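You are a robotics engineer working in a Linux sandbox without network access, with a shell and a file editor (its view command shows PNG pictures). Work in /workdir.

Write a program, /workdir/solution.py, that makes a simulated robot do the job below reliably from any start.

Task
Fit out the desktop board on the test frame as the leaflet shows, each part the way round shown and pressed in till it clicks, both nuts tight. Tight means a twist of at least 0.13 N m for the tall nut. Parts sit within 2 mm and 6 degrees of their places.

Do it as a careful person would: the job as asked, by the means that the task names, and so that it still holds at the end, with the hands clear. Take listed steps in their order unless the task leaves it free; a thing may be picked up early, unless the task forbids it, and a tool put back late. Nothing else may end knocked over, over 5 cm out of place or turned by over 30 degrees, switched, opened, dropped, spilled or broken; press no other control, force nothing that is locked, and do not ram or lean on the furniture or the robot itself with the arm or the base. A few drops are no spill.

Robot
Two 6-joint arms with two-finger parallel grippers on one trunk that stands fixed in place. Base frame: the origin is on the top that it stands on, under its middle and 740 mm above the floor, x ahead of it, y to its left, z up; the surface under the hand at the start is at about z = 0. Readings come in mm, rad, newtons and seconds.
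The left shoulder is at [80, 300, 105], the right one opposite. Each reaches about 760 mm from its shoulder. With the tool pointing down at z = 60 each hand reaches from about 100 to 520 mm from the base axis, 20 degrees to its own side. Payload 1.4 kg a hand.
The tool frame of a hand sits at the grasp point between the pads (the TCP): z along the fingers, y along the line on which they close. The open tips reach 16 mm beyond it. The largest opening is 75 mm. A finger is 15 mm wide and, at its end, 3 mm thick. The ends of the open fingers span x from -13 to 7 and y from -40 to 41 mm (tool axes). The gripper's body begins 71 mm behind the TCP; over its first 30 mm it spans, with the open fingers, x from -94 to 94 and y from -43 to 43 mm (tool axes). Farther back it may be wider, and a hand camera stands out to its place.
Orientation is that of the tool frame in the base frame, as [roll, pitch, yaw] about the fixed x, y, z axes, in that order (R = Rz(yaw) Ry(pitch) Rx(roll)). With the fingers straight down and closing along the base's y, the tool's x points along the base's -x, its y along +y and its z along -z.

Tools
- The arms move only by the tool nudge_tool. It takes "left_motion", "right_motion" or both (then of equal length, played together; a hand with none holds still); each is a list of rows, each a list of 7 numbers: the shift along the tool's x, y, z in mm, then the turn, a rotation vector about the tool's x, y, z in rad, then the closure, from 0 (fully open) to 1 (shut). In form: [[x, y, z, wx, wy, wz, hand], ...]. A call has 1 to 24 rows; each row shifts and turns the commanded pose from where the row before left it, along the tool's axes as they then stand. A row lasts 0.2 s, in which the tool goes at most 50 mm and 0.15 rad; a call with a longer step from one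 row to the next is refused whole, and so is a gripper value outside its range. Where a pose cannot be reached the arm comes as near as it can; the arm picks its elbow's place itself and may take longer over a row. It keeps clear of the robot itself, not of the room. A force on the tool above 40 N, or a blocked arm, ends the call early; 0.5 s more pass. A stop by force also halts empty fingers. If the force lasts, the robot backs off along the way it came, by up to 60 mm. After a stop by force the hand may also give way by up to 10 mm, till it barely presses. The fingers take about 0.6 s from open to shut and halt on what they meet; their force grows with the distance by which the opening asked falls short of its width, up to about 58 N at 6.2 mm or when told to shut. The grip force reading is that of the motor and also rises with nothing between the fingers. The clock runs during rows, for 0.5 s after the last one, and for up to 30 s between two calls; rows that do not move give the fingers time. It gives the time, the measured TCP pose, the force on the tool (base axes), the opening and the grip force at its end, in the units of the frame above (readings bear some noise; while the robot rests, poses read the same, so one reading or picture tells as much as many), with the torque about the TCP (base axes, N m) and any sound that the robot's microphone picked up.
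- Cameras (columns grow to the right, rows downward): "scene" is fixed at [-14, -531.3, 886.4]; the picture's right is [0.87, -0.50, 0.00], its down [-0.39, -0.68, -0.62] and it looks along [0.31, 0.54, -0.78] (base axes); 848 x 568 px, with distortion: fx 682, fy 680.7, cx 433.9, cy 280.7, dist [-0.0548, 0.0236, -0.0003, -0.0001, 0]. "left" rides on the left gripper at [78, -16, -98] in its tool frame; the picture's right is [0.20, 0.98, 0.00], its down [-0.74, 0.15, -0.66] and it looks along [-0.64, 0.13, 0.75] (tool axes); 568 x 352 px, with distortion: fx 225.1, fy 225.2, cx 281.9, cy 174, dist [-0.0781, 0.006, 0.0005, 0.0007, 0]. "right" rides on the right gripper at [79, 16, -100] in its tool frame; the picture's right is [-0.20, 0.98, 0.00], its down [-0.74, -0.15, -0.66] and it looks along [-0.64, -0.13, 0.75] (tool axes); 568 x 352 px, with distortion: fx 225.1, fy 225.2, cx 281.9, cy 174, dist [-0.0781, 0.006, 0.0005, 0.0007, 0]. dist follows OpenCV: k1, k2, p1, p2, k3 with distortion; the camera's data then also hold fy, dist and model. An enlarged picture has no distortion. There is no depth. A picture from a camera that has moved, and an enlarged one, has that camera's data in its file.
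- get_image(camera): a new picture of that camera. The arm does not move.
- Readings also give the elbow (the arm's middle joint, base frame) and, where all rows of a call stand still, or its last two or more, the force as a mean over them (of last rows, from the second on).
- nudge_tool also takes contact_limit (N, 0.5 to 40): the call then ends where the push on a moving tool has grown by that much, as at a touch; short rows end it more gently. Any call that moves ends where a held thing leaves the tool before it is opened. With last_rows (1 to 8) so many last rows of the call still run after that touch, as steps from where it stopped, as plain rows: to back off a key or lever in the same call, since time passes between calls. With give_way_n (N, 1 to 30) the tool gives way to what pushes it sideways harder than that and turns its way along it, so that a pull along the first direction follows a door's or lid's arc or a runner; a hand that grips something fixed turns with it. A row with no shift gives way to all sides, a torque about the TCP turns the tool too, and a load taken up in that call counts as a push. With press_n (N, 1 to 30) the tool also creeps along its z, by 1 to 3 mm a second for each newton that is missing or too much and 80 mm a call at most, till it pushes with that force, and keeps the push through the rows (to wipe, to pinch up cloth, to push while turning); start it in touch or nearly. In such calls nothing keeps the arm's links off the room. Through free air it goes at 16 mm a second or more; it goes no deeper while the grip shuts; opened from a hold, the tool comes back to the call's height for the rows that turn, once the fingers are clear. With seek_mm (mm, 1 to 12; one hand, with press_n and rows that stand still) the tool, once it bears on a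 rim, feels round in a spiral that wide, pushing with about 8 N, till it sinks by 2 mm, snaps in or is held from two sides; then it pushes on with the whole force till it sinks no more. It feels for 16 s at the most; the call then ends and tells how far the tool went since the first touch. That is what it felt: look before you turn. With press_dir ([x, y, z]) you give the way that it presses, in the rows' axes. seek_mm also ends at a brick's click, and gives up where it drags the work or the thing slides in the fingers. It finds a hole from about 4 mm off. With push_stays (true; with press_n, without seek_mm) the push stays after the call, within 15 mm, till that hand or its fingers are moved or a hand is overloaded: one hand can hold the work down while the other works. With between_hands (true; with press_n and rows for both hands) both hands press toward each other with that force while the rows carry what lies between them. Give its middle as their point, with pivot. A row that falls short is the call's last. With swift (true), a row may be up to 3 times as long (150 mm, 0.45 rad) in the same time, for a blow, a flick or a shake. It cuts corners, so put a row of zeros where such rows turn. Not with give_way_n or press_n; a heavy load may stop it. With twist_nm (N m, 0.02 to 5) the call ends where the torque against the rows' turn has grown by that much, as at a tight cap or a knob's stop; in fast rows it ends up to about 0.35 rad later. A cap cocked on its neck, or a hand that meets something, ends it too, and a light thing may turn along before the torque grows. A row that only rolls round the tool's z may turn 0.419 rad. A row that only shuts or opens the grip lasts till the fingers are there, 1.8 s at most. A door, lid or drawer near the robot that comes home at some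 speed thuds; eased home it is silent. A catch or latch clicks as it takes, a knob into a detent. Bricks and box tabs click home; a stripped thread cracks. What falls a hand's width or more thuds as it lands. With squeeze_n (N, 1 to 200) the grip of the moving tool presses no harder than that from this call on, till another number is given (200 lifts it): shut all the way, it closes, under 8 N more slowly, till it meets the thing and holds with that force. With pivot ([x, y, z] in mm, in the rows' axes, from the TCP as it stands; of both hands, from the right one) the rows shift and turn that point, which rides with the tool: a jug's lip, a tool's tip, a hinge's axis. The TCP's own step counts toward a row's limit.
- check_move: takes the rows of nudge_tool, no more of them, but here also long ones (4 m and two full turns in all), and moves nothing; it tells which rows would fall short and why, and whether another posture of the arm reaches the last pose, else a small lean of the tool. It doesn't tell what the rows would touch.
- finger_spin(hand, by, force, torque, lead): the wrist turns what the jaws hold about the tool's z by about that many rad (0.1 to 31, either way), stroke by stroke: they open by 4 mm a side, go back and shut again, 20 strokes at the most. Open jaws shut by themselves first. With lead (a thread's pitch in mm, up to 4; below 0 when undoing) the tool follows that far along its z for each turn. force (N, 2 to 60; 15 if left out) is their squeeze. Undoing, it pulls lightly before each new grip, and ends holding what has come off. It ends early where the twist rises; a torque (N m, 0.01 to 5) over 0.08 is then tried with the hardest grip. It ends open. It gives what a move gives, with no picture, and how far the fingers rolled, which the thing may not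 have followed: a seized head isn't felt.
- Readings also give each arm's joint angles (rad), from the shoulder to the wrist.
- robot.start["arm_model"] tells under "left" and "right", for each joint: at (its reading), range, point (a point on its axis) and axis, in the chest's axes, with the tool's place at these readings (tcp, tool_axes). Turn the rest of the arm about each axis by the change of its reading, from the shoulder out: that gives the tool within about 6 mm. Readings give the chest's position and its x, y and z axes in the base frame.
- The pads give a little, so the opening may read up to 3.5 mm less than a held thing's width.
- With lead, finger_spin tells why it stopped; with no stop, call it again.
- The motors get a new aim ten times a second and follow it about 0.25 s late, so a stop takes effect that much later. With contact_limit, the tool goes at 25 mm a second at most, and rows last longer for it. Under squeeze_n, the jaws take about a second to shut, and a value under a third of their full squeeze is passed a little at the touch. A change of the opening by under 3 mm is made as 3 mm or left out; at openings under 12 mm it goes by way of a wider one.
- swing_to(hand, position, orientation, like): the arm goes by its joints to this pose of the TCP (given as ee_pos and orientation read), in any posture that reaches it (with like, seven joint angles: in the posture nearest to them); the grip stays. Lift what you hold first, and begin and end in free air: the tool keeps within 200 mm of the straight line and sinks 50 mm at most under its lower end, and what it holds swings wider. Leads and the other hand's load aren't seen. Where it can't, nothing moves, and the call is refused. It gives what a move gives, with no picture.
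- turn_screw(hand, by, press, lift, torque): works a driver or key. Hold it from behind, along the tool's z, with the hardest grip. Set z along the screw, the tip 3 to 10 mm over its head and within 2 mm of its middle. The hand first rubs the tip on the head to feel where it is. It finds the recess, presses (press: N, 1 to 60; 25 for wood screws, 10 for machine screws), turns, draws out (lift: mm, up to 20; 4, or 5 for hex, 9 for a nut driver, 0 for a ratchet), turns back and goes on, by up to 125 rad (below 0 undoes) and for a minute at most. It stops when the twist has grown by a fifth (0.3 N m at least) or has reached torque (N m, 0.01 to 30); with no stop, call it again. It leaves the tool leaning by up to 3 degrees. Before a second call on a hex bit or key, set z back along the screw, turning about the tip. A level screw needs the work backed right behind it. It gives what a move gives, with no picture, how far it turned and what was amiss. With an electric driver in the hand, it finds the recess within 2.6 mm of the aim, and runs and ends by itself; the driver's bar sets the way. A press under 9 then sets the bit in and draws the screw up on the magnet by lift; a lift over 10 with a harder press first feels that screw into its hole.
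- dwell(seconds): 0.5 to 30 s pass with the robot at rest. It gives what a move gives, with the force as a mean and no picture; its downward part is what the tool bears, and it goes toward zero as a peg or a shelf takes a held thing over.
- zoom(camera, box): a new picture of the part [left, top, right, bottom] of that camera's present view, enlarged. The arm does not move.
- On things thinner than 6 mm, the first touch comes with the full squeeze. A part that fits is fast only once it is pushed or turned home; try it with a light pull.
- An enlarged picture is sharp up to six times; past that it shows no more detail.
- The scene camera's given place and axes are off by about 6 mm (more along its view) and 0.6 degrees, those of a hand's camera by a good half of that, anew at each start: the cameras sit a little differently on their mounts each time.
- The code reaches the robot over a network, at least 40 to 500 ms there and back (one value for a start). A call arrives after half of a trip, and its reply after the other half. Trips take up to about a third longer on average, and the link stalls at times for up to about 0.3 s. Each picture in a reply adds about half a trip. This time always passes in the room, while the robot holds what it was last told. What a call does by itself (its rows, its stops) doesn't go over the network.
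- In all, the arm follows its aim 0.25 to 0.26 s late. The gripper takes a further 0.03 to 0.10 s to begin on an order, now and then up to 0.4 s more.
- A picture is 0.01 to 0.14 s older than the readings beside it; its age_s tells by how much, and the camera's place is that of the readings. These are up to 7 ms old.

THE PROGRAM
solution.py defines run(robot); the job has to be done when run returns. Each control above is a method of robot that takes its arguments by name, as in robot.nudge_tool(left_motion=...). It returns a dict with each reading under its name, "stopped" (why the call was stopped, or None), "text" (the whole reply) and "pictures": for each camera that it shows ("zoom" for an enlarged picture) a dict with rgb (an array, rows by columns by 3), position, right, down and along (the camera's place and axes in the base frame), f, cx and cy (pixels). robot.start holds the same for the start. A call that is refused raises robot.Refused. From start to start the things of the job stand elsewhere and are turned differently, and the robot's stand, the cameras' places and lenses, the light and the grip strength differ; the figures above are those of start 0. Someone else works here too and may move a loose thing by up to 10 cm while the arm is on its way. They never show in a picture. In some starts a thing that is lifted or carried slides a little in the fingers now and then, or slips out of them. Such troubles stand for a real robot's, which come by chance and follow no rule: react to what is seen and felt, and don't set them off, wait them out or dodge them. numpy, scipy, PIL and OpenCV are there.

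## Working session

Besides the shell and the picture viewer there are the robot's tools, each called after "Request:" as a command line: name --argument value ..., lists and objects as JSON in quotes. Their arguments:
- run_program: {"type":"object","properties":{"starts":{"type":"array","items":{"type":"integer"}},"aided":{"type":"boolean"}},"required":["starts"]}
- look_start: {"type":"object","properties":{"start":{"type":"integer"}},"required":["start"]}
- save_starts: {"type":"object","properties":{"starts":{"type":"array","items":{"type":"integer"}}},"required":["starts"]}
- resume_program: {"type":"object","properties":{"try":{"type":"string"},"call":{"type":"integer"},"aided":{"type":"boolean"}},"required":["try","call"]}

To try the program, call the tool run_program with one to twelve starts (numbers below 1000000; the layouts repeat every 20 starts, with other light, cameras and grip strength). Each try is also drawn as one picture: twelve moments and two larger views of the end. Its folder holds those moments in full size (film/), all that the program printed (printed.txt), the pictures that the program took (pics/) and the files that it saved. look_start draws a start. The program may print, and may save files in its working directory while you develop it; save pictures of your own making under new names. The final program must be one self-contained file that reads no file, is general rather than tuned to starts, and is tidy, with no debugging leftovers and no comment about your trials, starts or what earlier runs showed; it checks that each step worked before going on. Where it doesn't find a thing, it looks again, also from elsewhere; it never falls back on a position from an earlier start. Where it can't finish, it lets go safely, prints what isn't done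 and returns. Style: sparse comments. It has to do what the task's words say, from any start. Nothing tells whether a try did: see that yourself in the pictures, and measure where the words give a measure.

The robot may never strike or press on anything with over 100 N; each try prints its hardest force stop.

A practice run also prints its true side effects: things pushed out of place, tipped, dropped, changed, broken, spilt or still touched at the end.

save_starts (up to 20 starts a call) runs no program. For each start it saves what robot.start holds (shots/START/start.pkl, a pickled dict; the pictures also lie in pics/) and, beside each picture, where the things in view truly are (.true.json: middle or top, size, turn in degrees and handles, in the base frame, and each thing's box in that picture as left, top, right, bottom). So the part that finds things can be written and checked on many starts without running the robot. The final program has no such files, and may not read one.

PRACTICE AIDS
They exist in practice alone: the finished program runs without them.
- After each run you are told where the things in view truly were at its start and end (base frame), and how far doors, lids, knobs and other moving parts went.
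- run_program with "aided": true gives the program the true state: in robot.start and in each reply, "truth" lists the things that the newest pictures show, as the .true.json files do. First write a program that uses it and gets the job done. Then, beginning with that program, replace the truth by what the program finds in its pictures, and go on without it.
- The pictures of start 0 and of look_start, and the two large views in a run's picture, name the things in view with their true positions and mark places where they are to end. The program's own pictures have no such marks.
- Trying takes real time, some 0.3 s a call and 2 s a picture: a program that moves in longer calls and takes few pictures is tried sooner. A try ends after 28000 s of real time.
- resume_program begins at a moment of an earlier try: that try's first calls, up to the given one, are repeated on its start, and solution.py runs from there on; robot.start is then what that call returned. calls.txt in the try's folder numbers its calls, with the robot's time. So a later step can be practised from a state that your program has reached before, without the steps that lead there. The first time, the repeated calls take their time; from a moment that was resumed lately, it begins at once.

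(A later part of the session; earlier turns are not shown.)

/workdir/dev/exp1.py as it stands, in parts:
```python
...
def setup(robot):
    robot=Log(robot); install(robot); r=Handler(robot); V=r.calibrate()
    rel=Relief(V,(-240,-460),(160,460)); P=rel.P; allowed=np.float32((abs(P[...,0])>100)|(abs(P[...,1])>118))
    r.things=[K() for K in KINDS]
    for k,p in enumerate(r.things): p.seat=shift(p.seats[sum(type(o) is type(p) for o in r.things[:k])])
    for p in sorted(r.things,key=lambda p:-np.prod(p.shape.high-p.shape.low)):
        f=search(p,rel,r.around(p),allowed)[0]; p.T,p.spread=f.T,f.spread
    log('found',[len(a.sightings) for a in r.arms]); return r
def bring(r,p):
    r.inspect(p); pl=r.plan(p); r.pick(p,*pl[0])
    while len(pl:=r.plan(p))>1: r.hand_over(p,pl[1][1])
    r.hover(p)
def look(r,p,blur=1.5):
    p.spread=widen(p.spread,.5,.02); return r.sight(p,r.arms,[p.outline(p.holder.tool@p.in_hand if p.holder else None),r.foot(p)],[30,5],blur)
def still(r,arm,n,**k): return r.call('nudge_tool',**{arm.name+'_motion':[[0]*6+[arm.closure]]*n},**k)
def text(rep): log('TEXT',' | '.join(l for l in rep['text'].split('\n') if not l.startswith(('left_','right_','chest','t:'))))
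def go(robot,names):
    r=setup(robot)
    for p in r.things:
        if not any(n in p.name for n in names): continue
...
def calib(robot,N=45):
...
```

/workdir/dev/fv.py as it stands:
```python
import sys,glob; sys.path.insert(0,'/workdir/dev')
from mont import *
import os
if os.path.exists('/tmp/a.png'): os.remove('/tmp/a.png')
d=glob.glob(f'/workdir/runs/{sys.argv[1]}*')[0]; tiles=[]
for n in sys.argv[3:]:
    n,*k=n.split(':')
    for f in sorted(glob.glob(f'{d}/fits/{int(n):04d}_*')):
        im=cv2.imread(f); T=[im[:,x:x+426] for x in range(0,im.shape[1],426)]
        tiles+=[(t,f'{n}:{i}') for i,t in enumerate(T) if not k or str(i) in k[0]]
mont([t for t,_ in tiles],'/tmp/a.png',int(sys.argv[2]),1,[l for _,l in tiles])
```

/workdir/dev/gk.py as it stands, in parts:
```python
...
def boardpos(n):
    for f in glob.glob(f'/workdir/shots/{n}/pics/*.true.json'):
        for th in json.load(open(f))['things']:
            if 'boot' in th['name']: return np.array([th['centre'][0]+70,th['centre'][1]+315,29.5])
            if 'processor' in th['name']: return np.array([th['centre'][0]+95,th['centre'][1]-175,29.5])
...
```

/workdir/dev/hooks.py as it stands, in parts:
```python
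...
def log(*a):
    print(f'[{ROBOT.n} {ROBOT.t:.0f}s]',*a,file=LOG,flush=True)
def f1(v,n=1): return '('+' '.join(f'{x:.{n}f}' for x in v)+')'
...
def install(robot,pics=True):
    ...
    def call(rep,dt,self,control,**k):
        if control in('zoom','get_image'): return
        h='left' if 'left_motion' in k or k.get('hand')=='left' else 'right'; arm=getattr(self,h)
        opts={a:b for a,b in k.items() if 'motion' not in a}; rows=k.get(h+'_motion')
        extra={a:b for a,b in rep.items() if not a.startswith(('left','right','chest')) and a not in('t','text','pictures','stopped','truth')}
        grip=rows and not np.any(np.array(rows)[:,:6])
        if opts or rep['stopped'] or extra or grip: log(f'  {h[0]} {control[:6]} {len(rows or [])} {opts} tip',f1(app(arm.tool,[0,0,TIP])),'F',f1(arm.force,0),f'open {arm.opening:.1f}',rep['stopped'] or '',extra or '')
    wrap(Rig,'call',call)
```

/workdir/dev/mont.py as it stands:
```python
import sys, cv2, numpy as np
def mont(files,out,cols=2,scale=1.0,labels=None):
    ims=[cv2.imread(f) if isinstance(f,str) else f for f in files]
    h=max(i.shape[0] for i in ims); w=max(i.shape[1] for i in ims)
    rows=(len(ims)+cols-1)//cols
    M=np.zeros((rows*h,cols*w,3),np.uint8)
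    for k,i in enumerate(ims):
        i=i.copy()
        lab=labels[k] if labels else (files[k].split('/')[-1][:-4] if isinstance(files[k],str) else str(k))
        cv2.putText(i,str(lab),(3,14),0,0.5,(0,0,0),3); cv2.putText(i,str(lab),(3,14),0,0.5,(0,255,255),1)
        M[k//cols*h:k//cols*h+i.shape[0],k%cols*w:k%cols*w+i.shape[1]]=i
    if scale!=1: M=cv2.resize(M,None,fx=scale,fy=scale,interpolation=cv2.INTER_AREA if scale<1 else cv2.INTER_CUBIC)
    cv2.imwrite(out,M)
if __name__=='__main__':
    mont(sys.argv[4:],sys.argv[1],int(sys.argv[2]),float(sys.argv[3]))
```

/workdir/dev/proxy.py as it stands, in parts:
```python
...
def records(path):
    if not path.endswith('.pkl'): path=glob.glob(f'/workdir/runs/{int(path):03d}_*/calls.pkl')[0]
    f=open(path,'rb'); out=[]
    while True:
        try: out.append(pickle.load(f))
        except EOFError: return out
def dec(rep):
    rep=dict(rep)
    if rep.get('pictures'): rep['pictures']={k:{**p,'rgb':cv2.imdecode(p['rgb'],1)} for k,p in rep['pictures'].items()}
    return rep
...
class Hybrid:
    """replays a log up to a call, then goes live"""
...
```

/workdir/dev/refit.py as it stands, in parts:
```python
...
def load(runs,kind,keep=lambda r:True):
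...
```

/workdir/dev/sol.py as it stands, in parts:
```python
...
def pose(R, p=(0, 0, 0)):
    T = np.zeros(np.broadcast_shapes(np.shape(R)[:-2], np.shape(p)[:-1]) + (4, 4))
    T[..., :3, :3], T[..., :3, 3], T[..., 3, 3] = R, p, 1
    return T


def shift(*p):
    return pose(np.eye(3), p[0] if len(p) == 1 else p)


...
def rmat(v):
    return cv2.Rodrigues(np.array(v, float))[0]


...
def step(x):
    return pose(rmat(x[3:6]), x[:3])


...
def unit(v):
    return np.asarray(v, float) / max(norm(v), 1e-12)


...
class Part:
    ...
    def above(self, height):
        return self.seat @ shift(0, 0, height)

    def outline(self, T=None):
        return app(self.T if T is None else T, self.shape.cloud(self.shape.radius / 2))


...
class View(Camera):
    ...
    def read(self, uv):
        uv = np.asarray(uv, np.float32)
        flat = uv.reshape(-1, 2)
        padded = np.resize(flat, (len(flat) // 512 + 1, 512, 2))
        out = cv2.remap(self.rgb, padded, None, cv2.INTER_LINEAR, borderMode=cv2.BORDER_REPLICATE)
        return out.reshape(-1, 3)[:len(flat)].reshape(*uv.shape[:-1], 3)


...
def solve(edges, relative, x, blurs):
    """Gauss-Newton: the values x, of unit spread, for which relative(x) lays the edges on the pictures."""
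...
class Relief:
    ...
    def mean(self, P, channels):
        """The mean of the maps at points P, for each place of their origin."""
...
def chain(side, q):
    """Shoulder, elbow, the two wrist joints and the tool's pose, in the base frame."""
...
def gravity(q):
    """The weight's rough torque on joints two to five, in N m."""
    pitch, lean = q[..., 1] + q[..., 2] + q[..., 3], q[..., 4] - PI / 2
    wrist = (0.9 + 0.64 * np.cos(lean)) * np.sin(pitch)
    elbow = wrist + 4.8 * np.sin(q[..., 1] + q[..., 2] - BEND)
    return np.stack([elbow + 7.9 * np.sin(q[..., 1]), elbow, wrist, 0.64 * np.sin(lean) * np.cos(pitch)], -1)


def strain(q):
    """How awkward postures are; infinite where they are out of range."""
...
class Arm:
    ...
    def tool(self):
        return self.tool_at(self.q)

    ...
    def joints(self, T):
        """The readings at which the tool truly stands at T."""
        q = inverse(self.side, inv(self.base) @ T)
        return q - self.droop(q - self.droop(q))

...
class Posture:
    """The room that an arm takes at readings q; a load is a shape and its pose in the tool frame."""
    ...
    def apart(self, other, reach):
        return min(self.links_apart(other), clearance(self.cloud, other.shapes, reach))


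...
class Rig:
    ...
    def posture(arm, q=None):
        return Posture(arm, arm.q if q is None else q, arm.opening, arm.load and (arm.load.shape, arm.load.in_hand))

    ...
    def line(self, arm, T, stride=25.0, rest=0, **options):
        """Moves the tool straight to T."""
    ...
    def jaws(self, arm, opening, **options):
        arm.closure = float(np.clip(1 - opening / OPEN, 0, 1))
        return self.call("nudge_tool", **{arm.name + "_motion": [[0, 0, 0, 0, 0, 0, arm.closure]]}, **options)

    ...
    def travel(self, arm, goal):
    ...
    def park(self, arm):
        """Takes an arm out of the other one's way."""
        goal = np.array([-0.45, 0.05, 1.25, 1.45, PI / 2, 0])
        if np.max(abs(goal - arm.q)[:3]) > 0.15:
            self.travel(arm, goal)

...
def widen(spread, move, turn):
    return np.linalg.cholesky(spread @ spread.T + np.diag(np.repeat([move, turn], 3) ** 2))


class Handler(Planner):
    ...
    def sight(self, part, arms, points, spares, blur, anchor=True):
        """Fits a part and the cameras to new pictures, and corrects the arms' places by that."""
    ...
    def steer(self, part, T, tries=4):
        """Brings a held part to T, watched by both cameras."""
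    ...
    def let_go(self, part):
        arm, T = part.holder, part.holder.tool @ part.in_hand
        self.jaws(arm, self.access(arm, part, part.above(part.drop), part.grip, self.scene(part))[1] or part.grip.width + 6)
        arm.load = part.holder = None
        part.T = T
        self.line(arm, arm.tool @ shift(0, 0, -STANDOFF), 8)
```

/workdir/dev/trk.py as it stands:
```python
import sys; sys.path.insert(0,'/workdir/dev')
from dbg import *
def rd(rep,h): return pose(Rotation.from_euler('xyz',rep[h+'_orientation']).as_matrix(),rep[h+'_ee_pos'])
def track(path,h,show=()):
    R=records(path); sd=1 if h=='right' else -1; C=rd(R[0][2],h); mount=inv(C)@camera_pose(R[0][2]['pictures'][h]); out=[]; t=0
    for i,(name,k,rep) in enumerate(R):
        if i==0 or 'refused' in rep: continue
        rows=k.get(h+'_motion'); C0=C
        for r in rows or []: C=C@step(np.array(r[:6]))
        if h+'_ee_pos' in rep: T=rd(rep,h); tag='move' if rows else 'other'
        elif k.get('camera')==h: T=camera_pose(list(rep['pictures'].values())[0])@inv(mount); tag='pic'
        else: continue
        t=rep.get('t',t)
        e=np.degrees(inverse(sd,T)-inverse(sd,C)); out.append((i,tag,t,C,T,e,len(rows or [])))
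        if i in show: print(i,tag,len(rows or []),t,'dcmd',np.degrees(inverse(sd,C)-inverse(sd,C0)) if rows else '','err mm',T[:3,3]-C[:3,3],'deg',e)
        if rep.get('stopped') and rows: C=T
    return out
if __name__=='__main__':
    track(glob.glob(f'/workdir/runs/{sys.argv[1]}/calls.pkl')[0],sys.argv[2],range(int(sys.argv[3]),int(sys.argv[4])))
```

Request:
resume_program --try "011_start1" --call 126

```text
start 1: the program ran to its end; ended at 206 s after 15 calls; force stops 1, the hardest at 41 N; side effects: dt memory is still touched; picture: runs/014_start1/film.png
truly, at the start (base frame, mm): desktop processor middle [260.0, 75.0, 18.0], turned -90.0 degrees; finned cooler middle [440.0, 100.0, 25.0], turned -90.0 degrees; tall nut middle [220.0, 311.0, 7.0], turned -54.0 degrees; tall nut middle [188.0, 219.0, 7.0], turned 172.0 degrees; cooler fan middle [444.0, 190.0, 16.0], turned -177.0 degrees; red memory stick middle [370.0, 150.0, 24.0], turned -90.0 degrees; red memory stick middle [320.0, 150.0, 24.0], turned -90.0 degrees; graphics card middle [209.0, -41.0, 16.0], turned -80.0 degrees; red test card middle [413.0, -350.0, 36.0], turned -90.0 degrees; power module middle [190.0, -359.0, 11.0], turned -180.0 degrees; beeper middle [317.0, -293.0, 14.0], turned 85.0 degrees; yellow boot stick middle [285.0, -415.0, 32.0], turned -90.0 degrees; rumpled work t-shirt middle [592.0, -307.0, 44.0], its own corners (two of the hem, then the upper outer ends) [[498.0, -315.0, 3.0], [602.0, -289.0, 2.0], [511.0, -436.0, 12.0], [523.0, -248.0, 1.0]], the middle of its top edge [702.0, -339.0, 5.0], 12% lying open; test frame middle [355.0, -100.0, 29.0], turned -90.0 degrees; green work board middle [345.0, -100.0, 11.0], turned -90.0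 degrees; desktop leaflet middle [625.0, 140.0, 133.0], turned -87.0 degrees
truly, at the end (base frame, mm): desktop processor middle [260.0, 75.0, 18.0], turned -90.0 degrees; finned cooler middle [440.0, 100.0, 25.0], turned -90.0 degrees; tall nut middle [220.0, 311.0, 7.0], turned -54.0 degrees; tall nut middle [188.0, 219.0, 7.0], turned 172.0 degrees; cooler fan middle [444.0, 190.0, 16.0], turned -177.0 degrees; red memory stick middle [309.0, -124.0, 52.0], turned -90.0 degrees; red memory stick middle [320.0, 150.0, 24.0], turned -90.0 degrees; graphics card middle [209.0, -42.0, 16.0], turned -80.0 degrees; red test card middle [413.0, -350.0, 36.0], turned -90.0 degrees; power module middle [189.0, -359.0, 11.0], turned -180.0 degrees; beeper middle [317.0, -293.0, 14.0], turned 85.0 degrees; yellow boot stick middle [285.0, -415.0, 32.0], turned -90.0 degrees; test frame middle [355.0, -100.0, 29.0], turned -90.0 degrees; green work board middle [345.0, -100.0, 11.0], turned -90.0 degrees; rumpled work t-shirt middle [592.0, -307.0, 44.0], its own corners (two of the hem, then the upper outer ends) [[498.0, -315.0, 3.0], [602.0, -289.0, 2.0], [511.0, -436.0, 12.0], [523.0, -248.0, 1.0]], the middle of its top edge [702.0, -339.0, 5.0], 12% lying open; desktop leaflet middle [625.0, 140.0, 133.0], turned -87.0 degrees
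```

```bash
cd /workdir && sed -n '/LIVE/,$p' runs/014_start1/log.txt | cut -c1-420;  python3 dev/fv.py 014 3 131:023 136:023 141:023
```

```text
[126 162s] LIVE
[127 198s]   l nudge_ 20 {'press_n': 30, 'press_dir': [0.25386585016784896, -0.008551269653416042, 0.9672016368624891]} tip (-48.2 -24.9 12.7) F (-2 3 28) open 6.0  
[127 198s] TEXT left joints allow a turn about the tool's z of: [1.571, -2.618]
[131 198s]   sight e0.76 a0.82 c0.64 seat(0.3 -0.0 5.4 -0.5 -1.1 0.3) tip(0.9 -3.2 15.4) z(0.01 -0.28 -0.96) lfix(1.3 -2.0 12.1) rfix(0.6 -0.5 -0.0) 1.0s
[132 202s]   l nudge_ 8 {} tip (-45.4 -28.2 31.1) F (-4 7 12) open 6.0 stopped in row 6 (left hand): the force on the tool passed its limit at 41 N (the readings are from after the stop); the commanded pose is now the measured one {'stops so far': '1, the hardest at 41 N', 'stopped in row 6 (left hand)': 'the force on the tool passed its limit at 41 N (the readings are from after the stop); the commanded pose is now 
[132 202s] TEXT left joints allow a turn about the tool's z of: [1.571, -2.618] | stops so far: 1, the hardest at 41 N | stopped in row 6 (left hand): the force on the tool passed its limit at 41 N (the readings are from after the stop); the commanded pose is now the measured one
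[136 202s]   sight e0.76 a0.81 c0.65 seat(0.3 0.0 5.4 -0.5 -1.3 0.2) tip(1.0 -3.4 15.3) z(0.01 -0.29 -0.96) lfix(0.2 -0.4 3.0) rfix(0.5 -0.4 -0.1) 1.0s
[137 205s]   l nudge_ 3 {} tip (-46.5 -26.5 22.0) F (-4 6 12) open 5.8  {'stops so far': '1, the hardest at 41 N'}
[141 205s]   sight e0.75 a0.81 c0.65 seat(0.2 0.1 5.5 -0.5 -1.3 0.2) tip(1.0 -3.5 15.0) z(0.02 -0.29 -0.96) lfix(0.1 -0.4 2.8) rfix(0.5 -0.5 0.3) 1.0s
```

View /tmp/a.png

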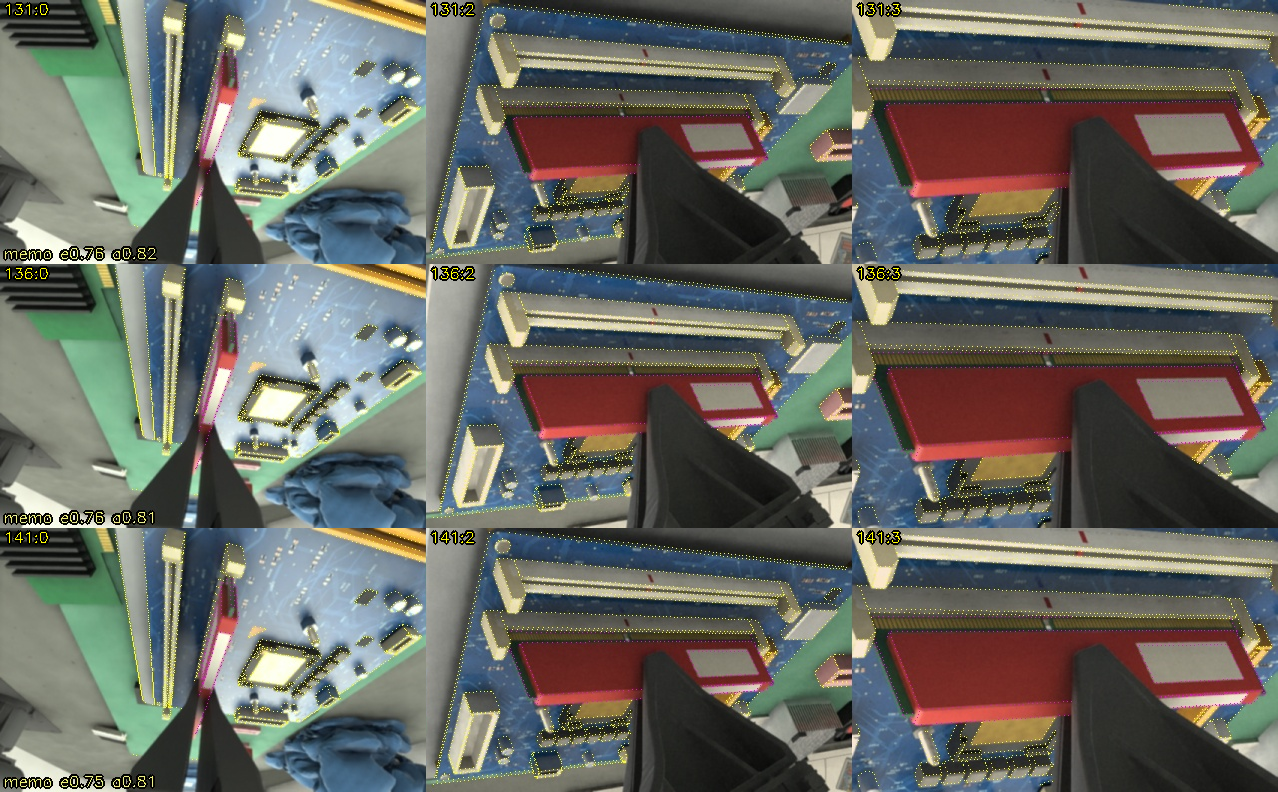

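```bash
cd /workdir && python3 - <<'E'
s=open('dev/hooks.py').read()
s=s.replace("a not in('t','text','pictures','stopped','truth')}","a not in('t','text','pictures','stopped','truth') and not a.startswith('stop')}").replace("rep['stopped'] or '',extra","(rep['stopped'] or '')[:75],extra")
s=s.replace("opts={a:b for a,b in k.items() if 'motion' not in a}","opts={a:b for a,b in k.items() if 'motion' not in a and a not in('press_dir','pivot')}")
open('dev/hooks.py','w').write(s)
s=open('dev/exp1.py').read()
s=s.replace("def text(rep): log('TEXT',' | '.join(l for l in rep['text'].split('\\n') if not l.startswith(('left_','right_','chest','t:'))))","def text(rep):\n    t=' | '.join(l for l in rep['text'].split('\\n') if not l.startswith(('left','right','chest','t:','stops so','stopped in')))\n    if t: log('TEXT',t)")
open('dev/exp1.py','w').write(s)
E
cat > dev/exp3.py <<'E'
from exp1 import *
import exp1
def run(robot):
    exp1.Log=lambda r:Hybrid(r,'/workdir/runs/011_start1/calls.pkl',126)
    r=setup(robot); p=[t for t in r.things if 'memory' in t.name][0]
    bring(r,p); arm=p.holder; r.steer(p,p.above(p.entry+1.5),3)
    r.line(arm,p.above(1)@p.grip.G,2,1,contact_limit=10); look(r,p)
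    d=[float(x) for x in arm.tool[:3,:3].T@-EZ]
    for n in (8,16): still(r,arm,6,press_n=n,press_dir=d); look(r,p)
    log('LIVE')
    def lk():
        arm.fix=shift(0,0,p.T[2,3]-(arm.tool@p.in_hand)[2,3])@arm.fix; look(r,p,3)
    Rt=arm.tool[:3,:3].T; piv=[float(x) for x in p.in_hand[:3,3]]
    for ax,amp in((EY,.03),(EZ,.015),(EX,.015)):
        rows=[[0,0,0,*map(float,Rt@ax*amp*s),1] for s in(1,1,-1,-1,-1,-1,1,1,1,-1,0,0)]
        text(r.call('nudge_tool',left_motion=rows,press_n=20,press_dir=d,pivot=piv)); lk()
    text(still(r,arm,12,press_n=30,press_dir=d)); lk()
    text(still(r,arm,8,press_n=1,press_dir=d)); lk()
    r.let_go(p); look(r,p); r.jaws(arm,0)
    for y in (-45,45,0):
        R=pose(rx(.26)@ry(PI)); R=pose(arm.tool[:3,:3])
        def at(z): return shift(p.T[:3,3]+[0,y,32+z])@R@shift(1,0,-TIP)
        r.line(arm,shift(0,0,at(15)[2,3]-arm.tool[2,3])@arm.tool,8); r.line(arm,at(15),8); look(r,p); r.line(arm,at(2),3); look(r,p)
        text(still(r,arm,18,press_n=30,press_dir=d)); text(still(r,arm,8,press_n=1,press_dir=d)); r.line(arm,shift(0,0,15)@arm.tool,5); look(r,p,3)
E
```

```text
(no output)
```

Request:
resume_program --try "011_start1" --call 126

```text
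start 1: the program crashed; ended at 224 s after 33 calls; force stops 0; side effects: none; picture: runs/015_start1/film.png
truly, at the start (base frame, mm): desktop processor middle [260.0, 75.0, 18.0], turned -90.0 degrees; finned cooler middle [440.0, 100.0, 25.0], turned -90.0 degrees; tall nut middle [220.0, 311.0, 7.0], turned -54.0 degrees; tall nut middle [188.0, 219.0, 7.0], turned 172.0 degrees; cooler fan middle [444.0, 190.0, 16.0], turned -177.0 degrees; red memory stick middle [370.0, 150.0, 24.0], turned -90.0 degrees; red memory stick middle [320.0, 150.0, 24.0], turned -90.0 degrees; graphics card middle [209.0, -41.0, 16.0], turned -80.0 degrees; red test card middle [413.0, -350.0, 36.0], turned -90.0 degrees; power module middle [190.0, -359.0, 11.0], turned -180.0 degrees; beeper middle [317.0, -293.0, 14.0], turned 85.0 degrees; yellow boot stick middle [285.0, -415.0, 32.0], turned -90.0 degrees; rumpled work t-shirt middle [592.0, -307.0, 44.0], its own corners (two of the hem, then the upper outer ends) [[498.0, -315.0, 3.0], [602.0, -289.0, 2.0], [511.0, -436.0, 12.0], [523.0, -248.0, 1.0]], the middle of its top edge [702.0, -339.0, 5.0], 12% lying open; test frame middle [355.0, -100.0, 29.0], turned -90.0 degrees; green work board middle [345.0, -100.0, 11.0], turned -90.0 degrees; desktop leaflet middle [625.0, 140.0, 133.0], turned -87.0 degrees
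truly, at the end (base frame, mm): desktop processor middle [260.0, 75.0, 18.0], turned -90.0 degrees; finned cooler middle [440.0, 100.0, 25.0], turned -90.0 degrees; tall nut middle [220.0, 311.0, 7.0], turned -54.0 degrees; tall nut middle [188.0, 219.0, 7.0], turned 172.0 degrees; cooler fan middle [444.0, 190.0, 16.0], turned -177.0 degrees; red memory stick middle [308.0, -124.0, 52.0], turned -90.0 degrees; red memory stick middle [320.0, 150.0, 24.0], turned -90.0 degrees; graphics card middle [209.0, -42.0, 16.0], turned -80.0 degrees; red test card middle [413.0, -350.0, 36.0], turned -90.0 degrees; power module middle [189.0, -359.0, 11.0], turned -180.0 degrees; beeper middle [317.0, -293.0, 14.0], turned 85.0 degrees; yellow boot stick middle [285.0, -415.0, 32.0], turned -90.0 degrees; test frame middle [355.0, -100.0, 29.0], turned -90.0 degrees; green work board middle [345.0, -100.0, 11.0], turned -90.0 degrees; rumpled work t-shirt middle [592.0, -307.0, 44.0], its own corners (two of the hem, then the upper outer ends) [[498.0, -315.0, 3.0], [602.0, -289.0, 2.0], [511.0, -436.0, 12.0], [523.0, -248.0, 1.0]], the middle of its top edge [702.0, -339.0, 5.0], 12% lying open; desktop leaflet middle [625.0, 140.0, 133.0], turned -87.0 degrees
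Traceback (most recent call last):
  File "/workdir/dev/exp3.py", line 23, in run
    r.line(arm,shift(0,0,at(15)[2,3]-arm.tool[2,3])@arm.tool,8); r.line(arm,at(15),8); look(r,p); r.line(arm,at(2),3); look(r,p)
                                                                 ~~~~~~^^^^^^^^^^^^^^
  File "/workdir/dev/sol.py", line 1217, in line
    raise Trouble(f"the {arm.name} arm cannot go straight there")
sol.Trouble: the left arm cannot go straight there
```

```bash
cd /workdir && sed -n '/LIVE/,$p' runs/015_start1/log.txt | cut -c1-220
```

```text
[126 162s] LIVE
[127 196s]   l nudge_ 12 {'press_n': 20} tip (-46.4 -26.2 20.7) F (-1 1 22) open 6.0  
[131 196s]   sight e0.75 a0.81 c0.65 seat(0.2 0.0 5.4 -0.5 -0.8 0.2) tip(1.0 -3.1 15.3) z(0.02 -0.27 -0.96) lfix(-0.1 -0.7 4.4) rfix(0.4 -0.7 0.1) 1.0s
[132 201s]   l nudge_ 12 {'press_n': 20} tip (-47.0 -26.6 22.1) F (-2 4 20) open 6.0  
[136 201s]   sight e0.77 a0.82 c0.65 seat(0.3 -0.0 5.3 -0.4 -1.1 0.3) tip(0.9 -3.1 15.3) z(0.01 -0.27 -0.96) lfix(0.1 -0.6 4.3) rfix(0.4 -0.5 -0.1) 1.0s
[137 206s]   l nudge_ 12 {'press_n': 20} tip (-46.5 -26.7 21.4) F (-1 2 22) open 6.0  
[141 206s]   sight e0.75 a0.80 c0.63 seat(0.2 0.2 5.4 -0.3 -0.7 0.3) tip(1.0 -3.5 14.5) z(0.02 -0.27 -0.96) lfix(-0.3 -0.4 4.3) rfix(0.3 -0.7 0.8) 0.9s
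[142 211s]   l nudge_ 12 {'press_n': 30} tip (-48.3 -25.1 13.6) F (-2 3 28) open 5.8  
[146 211s]   sight e0.65 a0.71 c0.60 seat(0.7 0.9 4.9 -0.7 -0.5 0.1) tip(0.8 -5.0 15.2) z(0.02 -0.25 -0.97) lfix(1.7 -2.9 12.1) rfix(0.4 -0.2 0.7) 1.0s
[147 216s]   l nudge_ 8 {'press_n': 1} tip (-44.6 -29.3 31.4) F (-4 8 10) open 5.8  
[151 216s]   sight e0.68 a0.72 c0.60 seat(0.8 1.1 4.7 -0.5 0.5 0.3) tip(0.7 -5.6 15.3) z(0.02 -0.24 -0.97) lfix(0.3 -1.6 2.1) rfix(0.3 -0.0 0.6) 0.9s
[152 218s]   l nudge_ 1 {} tip (-46.9 -26.5 15.6) F (-1 2 2) open 22.8  
[157 220s]   sight e0.64 a0.68 c0.60 seat(1.0 1.3 4.4 -0.4 0.4 0.2) lfix(-0.9 -1.8 0.4) rfix(0.5 -0.0 0.4) 0.8s
[158 223s]   l nudge_ 1 {} tip (-47.8 -21.0 42.3) F (-1 1 0) open 0.0  
```

```bash
cd /workdir && python3 -c "
import cv2
im=cv2.imread('runs/015_start1/film.png'); print(im.shape); h=im.shape[0]
cv2.imwrite('/tmp/a.png',im[int(h*.55):])"; ls runs/015_start1/film | head -20; ls /workdir /workdir/dev/*.png /workdir/*.png 2>/dev/null
```

```text
(1000, 1280, 3)
00_163s.png
01_163s.png
02_196s.png
03_196s.png
04_196s.png
05_206s.png
06_206s.png
07_218s.png
08_218s.png
09_218s.png
10_224s.png
11_224s.png
/workdir:
dev
pics
runs
shots
solution.py
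src
start0
```

View /tmp/a.png

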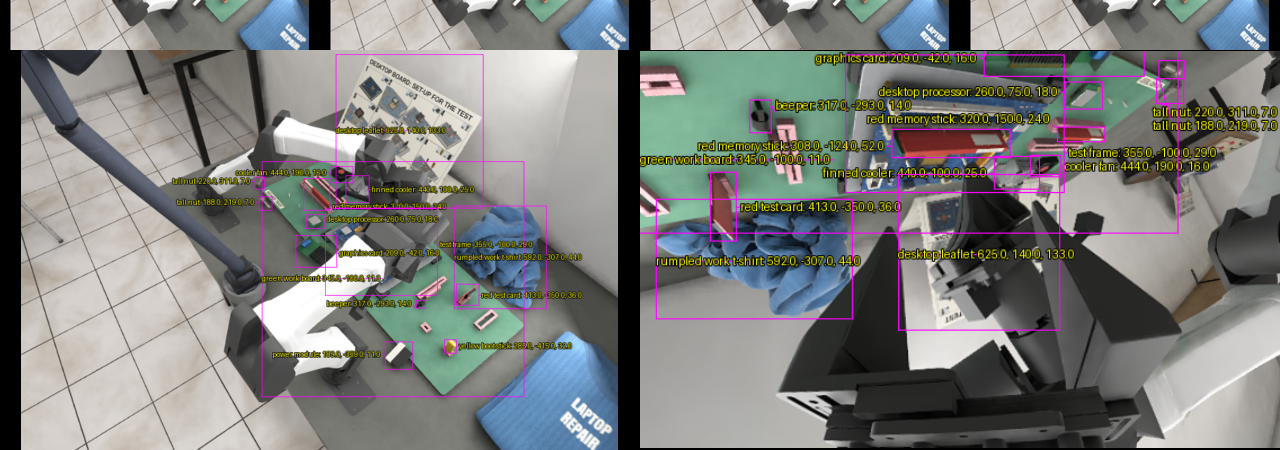

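```bash
cd /workdir && ls runs/002_start0/pics runs/003_start0/pics | head -40; python3 - <<'E'
import sys; sys.path.insert(0,'dev')
from dbg import *
R=records('/workdir/runs/015_start1/calls.pkl')
ims=[dec(R[i][2])['pictures']['zoom']['rgb'][...,::-1] for i in (15,31)]
ims=[cv2.resize(np.clip(im[20:230]*1.5,0,255).astype(np.uint8),None,fx=2.2,fy=2.2,interpolation=cv2.INTER_CUBIC) for im in ims]
cv2.imwrite('/tmp/a.png',np.vstack(ims))
E
```

```text
runs/002_start0/pics:
000_left.json
000_left.png
000_right.json
000_right.png
000_scene.json
000_scene.png
001_zoom.json
001_zoom.png
002_zoom.json
002_zoom.png
003_zoom.json
003_zoom.png
004_zoom.json
004_zoom.png
005_zoom.json
005_zoom.png
006_zoom.json
006_zoom.png
007_zoom.json
007_zoom.png
008_zoom.json
008_zoom.png
009_zoom.json
009_zoom.png
010_zoom.json
010_zoom.png
011_zoom.json
011_zoom.png
013_zoom.json
013_zoom.png
014_zoom.json
014_zoom.png
015_zoom.json
015_zoom.png
016_zoom.json
016_zoom.png
017_zoom.json
017_zoom.png
018_zoom.json
```

View /tmp/a.png

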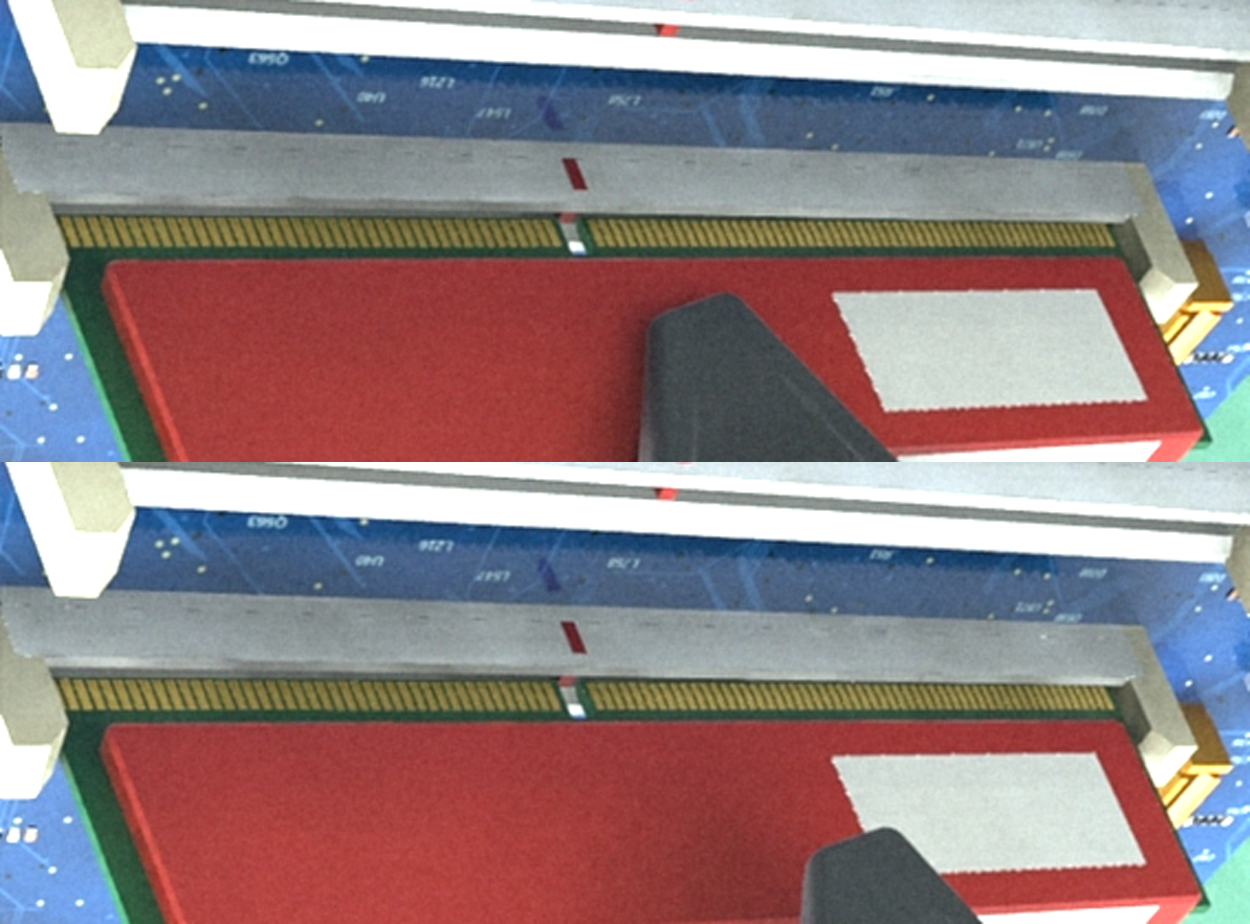

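```bash
cd /workdir && cat >> dev/exp1.py <<'E'
def poke_pose(r,arm,P,pref=None):
    T=np.array([shift(P)@pose(rmat([a,b,0])@rz(w)@ry(PI))@shift(-1,0,-TIP) for a in np.arange(-.5,.51,.1) for b in np.arange(-.5,.51,.1) for w in np.arange(12)*PI/6])
    q=arm.joints(T); c=np.nan_to_num(strain(q)+4*np.sum((T[:,:3,2]-(-EZ if pref is None else pref))**2,1)+.1*abs(q[:,5]),nan=np.inf); o=r.posture(arm.other)
    for k in np.argsort(c)[:400]:
        P=Posture(arm,q[k],0)
        if P.apart(o,10)>8: log('poke',arm.name,f1(T[k][:3,2],2),f1(T[k][:3,0],1),c[k]); return T[k]
def down(arm): return [float(x) for x in arm.tool[:3,:3].T@-EZ]
E
cat > dev/exp3.py <<'E'
from exp1 import *
import exp1
def run(robot):
    exp1.Log=lambda r:Hybrid(r,'/workdir/runs/011_start1/calls.pkl',126)
    r=setup(robot); p=[t for t in r.things if 'memory' in t.name][0]
    bring(r,p); arm=p.holder; r.steer(p,p.above(p.entry+1.5),3)
    r.line(arm,p.above(1)@p.grip.G,2,1,contact_limit=10); look(r,p)
    d=[float(x) for x in arm.tool[:3,:3].T@-EZ]
    for n in (8,16): still(r,arm,6,press_n=n,press_dir=d); look(r,p)
    log('LIVE')
    r.line(arm,shift(0,0,5)@arm.tool,3,1); arm.fix=HERE; look(r,p,3)
    r.let_go(p); look(r,p); r.park(arm)
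    def lk(a): p.spread=widen(p.spread,1.5,.02); r.sight(p,[a],[p.outline()],[30],2.5)
    def touch(a,y,pref=None):
        r.jaws(a,0); T=poke_pose(r,a,p.T[:3,3]+[0,y,32],pref); r.travel(a,a.joints(shift(0,0,20)@T)); lk(a); r.line(a,shift(0,0,8)@T,4); lk(a); r.line(a,T,3); 
    a=r.right
    for y in (-50,50,-50):
        touch(a,y); text(still(r,a,14,press_n=30,press_dir=down(a))); r.line(a,shift(0,0,30)@a.tool,5); lk(a)
    if p.T[2,3]>4:
        touch(a,-40,unit([0,.4,-1])); touch(r.left,40,unit([0,-.4,-1]))
        text(still(r,a,14,press_n=30,press_dir=down(a),push_stays=True)); b=r.left; text(still(r,b,14,press_n=30,press_dir=down(b)))
        for h in(a,b): r.line(h,shift(0,0,30)@h.tool,5)
        lk(a)
E
```

```text
(no output)
```

Request:
resume_program --try "011_start1" --call 126

```text
start 1: the program ran to its end; ended at 241 s after 39 calls; force stops 0; side effects: none; picture: runs/016_start1/film.png
truly, at the start (base frame, mm): desktop processor middle [260.0, 75.0, 18.0], turned -90.0 degrees; finned cooler middle [440.0, 100.0, 25.0], turned -90.0 degrees; tall nut middle [220.0, 311.0, 7.0], turned -54.0 degrees; tall nut middle [188.0, 219.0, 7.0], turned 172.0 degrees; cooler fan middle [444.0, 190.0, 16.0], turned -177.0 degrees; red memory stick middle [370.0, 150.0, 24.0], turned -90.0 degrees; red memory stick middle [320.0, 150.0, 24.0], turned -90.0 degrees; graphics card middle [209.0, -41.0, 16.0], turned -80.0 degrees; red test card middle [413.0, -350.0, 36.0], turned -90.0 degrees; power module middle [190.0, -359.0, 11.0], turned -180.0 degrees; beeper middle [317.0, -293.0, 14.0], turned 85.0 degrees; yellow boot stick middle [285.0, -415.0, 32.0], turned -90.0 degrees; rumpled work t-shirt middle [592.0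, -307.0, 44.0], its own corners (two of the hem, then the upper outer ends) [[498.0, -315.0, 3.0], [602.0, -289.0, 2.0], [511.0, -436.0, 12.0], [523.0, -248.0, 1.0]], the middle of its top edge [702.0, -339.0, 5.0], 12% lying open; test frame middle [355.0, -100.0, 29.0], turned -90.0 degrees; green work board middle [345.0, -100.0, 11.0], turned -90.0 degrees; desktop leaflet middle [625.0, 140.0, 133.0], turned -87.0 degrees
truly, at the end (base frame, mm): desktop processor middle [260.0, 75.0, 18.0], turned -90.0 degrees; finned cooler middle [440.0, 100.0, 25.0], turned -90.0 degrees; tall nut middle [220.0, 311.0, 7.0], turned -54.0 degrees; tall nut middle [188.0, 219.0, 7.0], turned 172.0 degrees; cooler fan middle [444.0, 190.0, 16.0], turned -177.0 degrees; red memory stick middle [308.0, -124.0, 48.0], turned -90.0 degrees; red memory stick middle [320.0, 150.0, 24.0], turned -90.0 degrees; graphics card middle [209.0, -41.0, 16.0], turned -80.0 degrees; red test card middle [413.0, -350.0, 36.0], turned -90.0 degrees; power module middle [189.0, -359.0, 11.0], turned -180.0 degrees; beeper middle [317.0, -293.0, 14.0], turned 85.0 degrees; yellow boot stick middle [285.0, -415.0, 32.0], turned -90.0 degrees; test frame middle [355.0, -100.0, 29.0], turned -90.0 degrees; green work board middle [345.0, -100.0, 11.0], turned -90.0 degrees; rumpled work t-shirt middle [592.0, -307.0, 44.0], its own corners (two of the hem, then the upper outer ends) [[498.0, -315.0, 3.0], [602.0, -289.0, 2.0], [511.0, -436.0, 12.0], [523.0, -248.0, 1.0]], the middle of its top edge [702.0, -339.0, 5.0], 12% lying open; desktop leaflet middle [625.0, 140.0, 133.0], turned -87.0 degrees
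```

```bash
cd /workdir && sed -n '/LIVE/,$p' runs/016_start1/log.txt | cut -c1-220
```

```text
[126 162s] LIVE
[131 194s]   sight e0.75 a0.81 c0.65 seat(0.2 0.1 5.4 -0.6 -0.1 0.2) tip(1.0 -3.0 15.4) z(0.01 -0.26 -0.97) lfix(-0.0 -0.2 2.2) rfix(0.4 -0.7 0.0) 0.9s
[132 197s]   l nudge_ 1 {} tip (-46.5 -25.6 18.7) F (-2 4 2) open 22.8  
[137 199s]   sight e0.75 a0.81 c0.64 seat(0.2 0.1 5.3 -0.5 0.1 0.3) lfix(-1.7 -0.7 0.0) rfix(0.4 -0.8 0.1) 0.8s
[139 206s]   r nudge_ 1 {} tip (-122.7 -108.1 132.3) F (-0 -0 -0) open 0.0  
[139 206s] poke right (0.00 0.00 -1.00) (-0.9 -0.5 -0.0) 0.00600975006072346
[141 208s]   sight e0.74 a0.89 c0.74 seat(-1.3 -0.4 5.3 -1.1 2.6 -0.2) rfix(0.1 0.3 -0.6) 0.2s
[143 210s]   sight e0.72 a0.88 c0.75 seat(-1.0 -0.4 5.5 -1.1 1.8 -0.3) rfix(-0.4 0.5 -0.5) 0.2s
[145 215s]   r nudge_ 14 {'press_n': 30} tip (-49.0 -75.6 27.9) F (2 2 26) open 0.0  
[147 217s]   sight e0.79 a0.84 c0.78 seat(-0.5 0.1 2.6 1.7 -0.7 -0.1) rfix(-0.3 0.3 -0.7) 0.2s
[148 218s]   r nudge_ 1 {} tip (-42.9 -73.7 46.2) F (-2 -0 -2) open 0.0  
[148 218s] poke right (0.00 0.00 -1.00) (-0.9 -0.5 -0.0) 0.017730085865349725
[150 220s]   sight e0.89 a0.78 c0.74 seat(-0.6 0.2 2.3 1.6 0.0 -0.0) rfix(-0.0 0.3 -0.3) 0.2s
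[152 222s]   sight e0.89 a0.78 c0.76 seat(-0.9 0.2 2.5 1.8 0.5 0.1) rfix(-0.6 0.3 -0.4) 0.2s
[154 227s]   r nudge_ 14 {'press_n': 30} tip (-48.0 24.6 26.4) F (2 2 27) open 0.0  {'heard': 'snap'}
[154 227s] TEXT heard: snap
[156 229s]   sight e0.91 a0.79 c0.73 seat(-0.4 0.1 0.5 0.3 -2.0 0.2) rfix(0.0 0.2 -0.5) 0.2s
[157 230s]   r nudge_ 1 {} tip (-44.2 28.4 43.5) F (-3 -3 -1) open 0.0  
[157 230s] poke right (0.00 0.00 -1.00) (-0.9 -0.5 -0.0) 0.006132335786786389
[159 232s]   sight e0.84 a0.85 c0.78 seat(-0.1 0.1 0.7 0.1 -2.8 0.0) rfix(0.0 -0.4 -0.7) 0.2s
[161 234s]   sight e0.83 a0.84 c0.79 seat(-0.0 0.2 0.5 0.2 -2.9 -0.0) rfix(-0.4 0.3 -0.8) 0.2s
[163 239s]   r nudge_ 14 {'press_n': 30} tip (-45.6 -75.5 27.1) F (3 2 27) open 0.0  
[165 241s]   sight e0.83 a0.88 c0.79 seat(-0.0 0.2 0.5 0.2 -2.9 -0.0) rfix(-0.0 0.4 -1.1) 0.2s
```

```bash
cd /workdir
grep -c True runs/011_start2/log.txt; grep -E "^\[.*(left|right) [0-9]" runs/011_start2/log.txt | awk 'NR%5==0' | cut -c1-100
cat > dev/gk2.py <<'E'
import sys; sys.path.insert(0,'/workdir/dev')
from gk import *
from scipy.sparse import lil_matrix
D=pickle.load(open('/workdir/dev/sight.pkl','rb'))
out,A=pickle.load(open('/workdir/runs/011_start2/calib.pkl','rb'))
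D=[d for d in D if d['n']!=2]+[dict(n=2,side=a['side'],B=boardpos(2),S=a['S'],stated=a['stated'],mount=a['mount']) for a in A]
for d in D: d['Q'],d['C'],d['W']=map(np.array,zip(*d['S']))
def torques(q,m):
    """gravity torques on joints 2..6 from lumped masses"""
    p=q[:,1]+q[:,2]+q[:,3]; lean=q[:,4]-PI/2
    return p,lean
def run(model,g0,gs,sel,per,quiet=False):
    S=[d for d in D if sel(d)]; ng=len(g0); npar=len(per)
    def res(x,raw=False):
        g=g0+x[:ng]*gs; out=[]
        for k,d in enumerate(S):
            y=x[ng+k*npar:ng+(k+1)*npar]; e=y*per
            T=shift(-d['B'])@step(e[6:12])@chain(d['side'],d['Q']+e[:6]+model(d,g,e[18:]))[-1]@d['mount']@step(e[12:18])
            E=inv(d['C'])@T; m=np.c_[E[:,:3,3],Rotation.from_matrix(E[:,:3,:3]).as_rotvec()]
            if raw: out.append(m); continue
            m=(d['W']@m[...,None])[...,0]; out+=[(m/(1+np.sum(m**2,1,keepdims=True)/20)**.25).ravel(),y]
        return out if raw else np.concatenate(out+[x[:ng]])
    n=ng+npar*len(S); sp=lil_matrix((len(res(np.zeros(n))),n),dtype=int); sp[:,:ng]=1; i=0
    for k,d in enumerate(S): m=6*len(d['Q'])+npar; sp[i:i+m,ng+k*npar:ng+(k+1)*npar]=1; i+=m
    from scipy.optimize._numdiff import approx_derivative,group_columns
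    sp=sp.tocsr(); gr=group_columns(sp); x=np.zeros(n)
    for it in range(12):
        J=approx_derivative(res,x,method='2-point',abs_step=1e-5,sparsity=(sp,gr)); x=x-np.linalg.solve((J.T@J).toarray(),J.T@res(x))
    M=np.vstack(res(x,True)); E=(x[ng:].reshape(-1,npar)*per)
    print('cost',round(np.sum(res(x)**2)),'n',len(M),'rms',np.sqrt(np.mean(M[:,:3]**2,0)),np.degrees(np.sqrt(np.mean(M[:,3:]**2,0))))
    return g0+x[:ng]*gs,E,res(x,True),S
PER=np.r_[[.025]*5,.04,.5,.5,.5,1e-4,1e-4,1e-4,[.5]*3,[.004]*3]
if __name__=='__main__':
    def m0(d,g,e): return np.insert(g*gravity(d['Q']),[0,4],0,-1)
    g,E,M,S=run(m0,SAG,SAG,lambda d:d['n']==2,PER); print(np.degrees(g),np.degrees(E[:,:6]),E[:,6:9],E[:,12:15])
    P2=PER.copy(); P2[6:12]=20,20,3,.007,.007,.05
    g,E,M,S=run(m0,SAG,SAG,lambda d:d['n']==2,P2); print(np.degrees(g),np.degrees(E[:,:6]),E[:,6:9],np.degrees(E[:,9:12]),E[:,12:15])
E
python3 dev/gk2.py
```

```text
89
[68 143s] left 4 True (0.1 0.5 0.1 0.0 -0.2 -0.0)
[78 160s] left 9 True (-0.1 0.5 0.5 0.0 -0.0 -0.1)
[89 186s] left 14 True (0.8 0.4 0.1 0.0 -0.1 0.0)
[102 217s] left 19 True (0.0 0.4 0.7 -0.1 0.0 -0.1)
[113 239s] left 24 True (-0.2 0.1 -0.2 -0.1 0.0 -0.0)
[124 263s] left 29 True (0.5 -0.7 -0.5 0.1 -0.1 0.1)
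[134 286s] left 34 True (-0.9 -0.0 1.1 0.1 -0.1 -0.0)
[145 308s] left 39 True (0.3 -0.3 0.2 -0.0 0.0 0.1)
[156 328s] left 44 True (0.4 -0.5 0.4 0.3 -0.1 -0.1)
[167 349s] right 5 True (0.1 -0.4 -0.3 0.1 -0.2 -0.1)
[178 372s] right 10 True (-0.1 -0.6 -1.4 -0.0 -0.1 -0.1)
[189 398s] right 15 True (-0.7 -0.7 -0.4 0.0 -0.1 0.1)
[200 424s] right 20 True (-0.0 0.1 -0.5 0.0 -0.2 0.1)
[210 443s] right 25 True (-0.0 -0.0 -0.3 -0.0 -0.2 -0.1)
[221 470s] right 30 True (-0.1 -0.0 -0.3 0.1 0.1 -0.3)
[232 498s] right 35 True (0.3 0.9 0.0 -0.2 -0.2 -0.1)
[243 525s] right 40 True (-0.5 -0.5 -0.0 -0.0 0.1 0.1)
cost 1526 n 109 rms [0.82 0.97 1.18] [0.3  0.21 0.21]
[0.05 0.32 0.08 0.15] [[-0.11 -0.27 -1.2   0.19  0.53 -0.58]
 [-0.55 -0.35 -1.41  1.15 -1.4  -3.48]] [[ 0.25 -1.06 -0.11]
 [ 4.47  0.49 -1.6 ]] [[-0.59  0.32 -0.18]
 [ 0.09 -0.1  -0.34]]
cost 554 n 109 rms [0.49 0.52 0.6 ] [0.13 0.13 0.1 ]
[0.04 0.06 0.26 0.6 ] [[ 0.05  0.18  0.17  0.07 -0.03 -0.29]
 [-0.2   0.07 -0.08  1.4  -1.68 -3.29]] [[ 4.03  0.56 -2.22]
 [ 9.31  0.17 -5.03]] [[ 0.18 -0.99  0.11]
 [-0.09 -0.9  -0.26]] [[-0.36  0.05  0.33]
 [-0.03  0.01 -0.3 ]]
```

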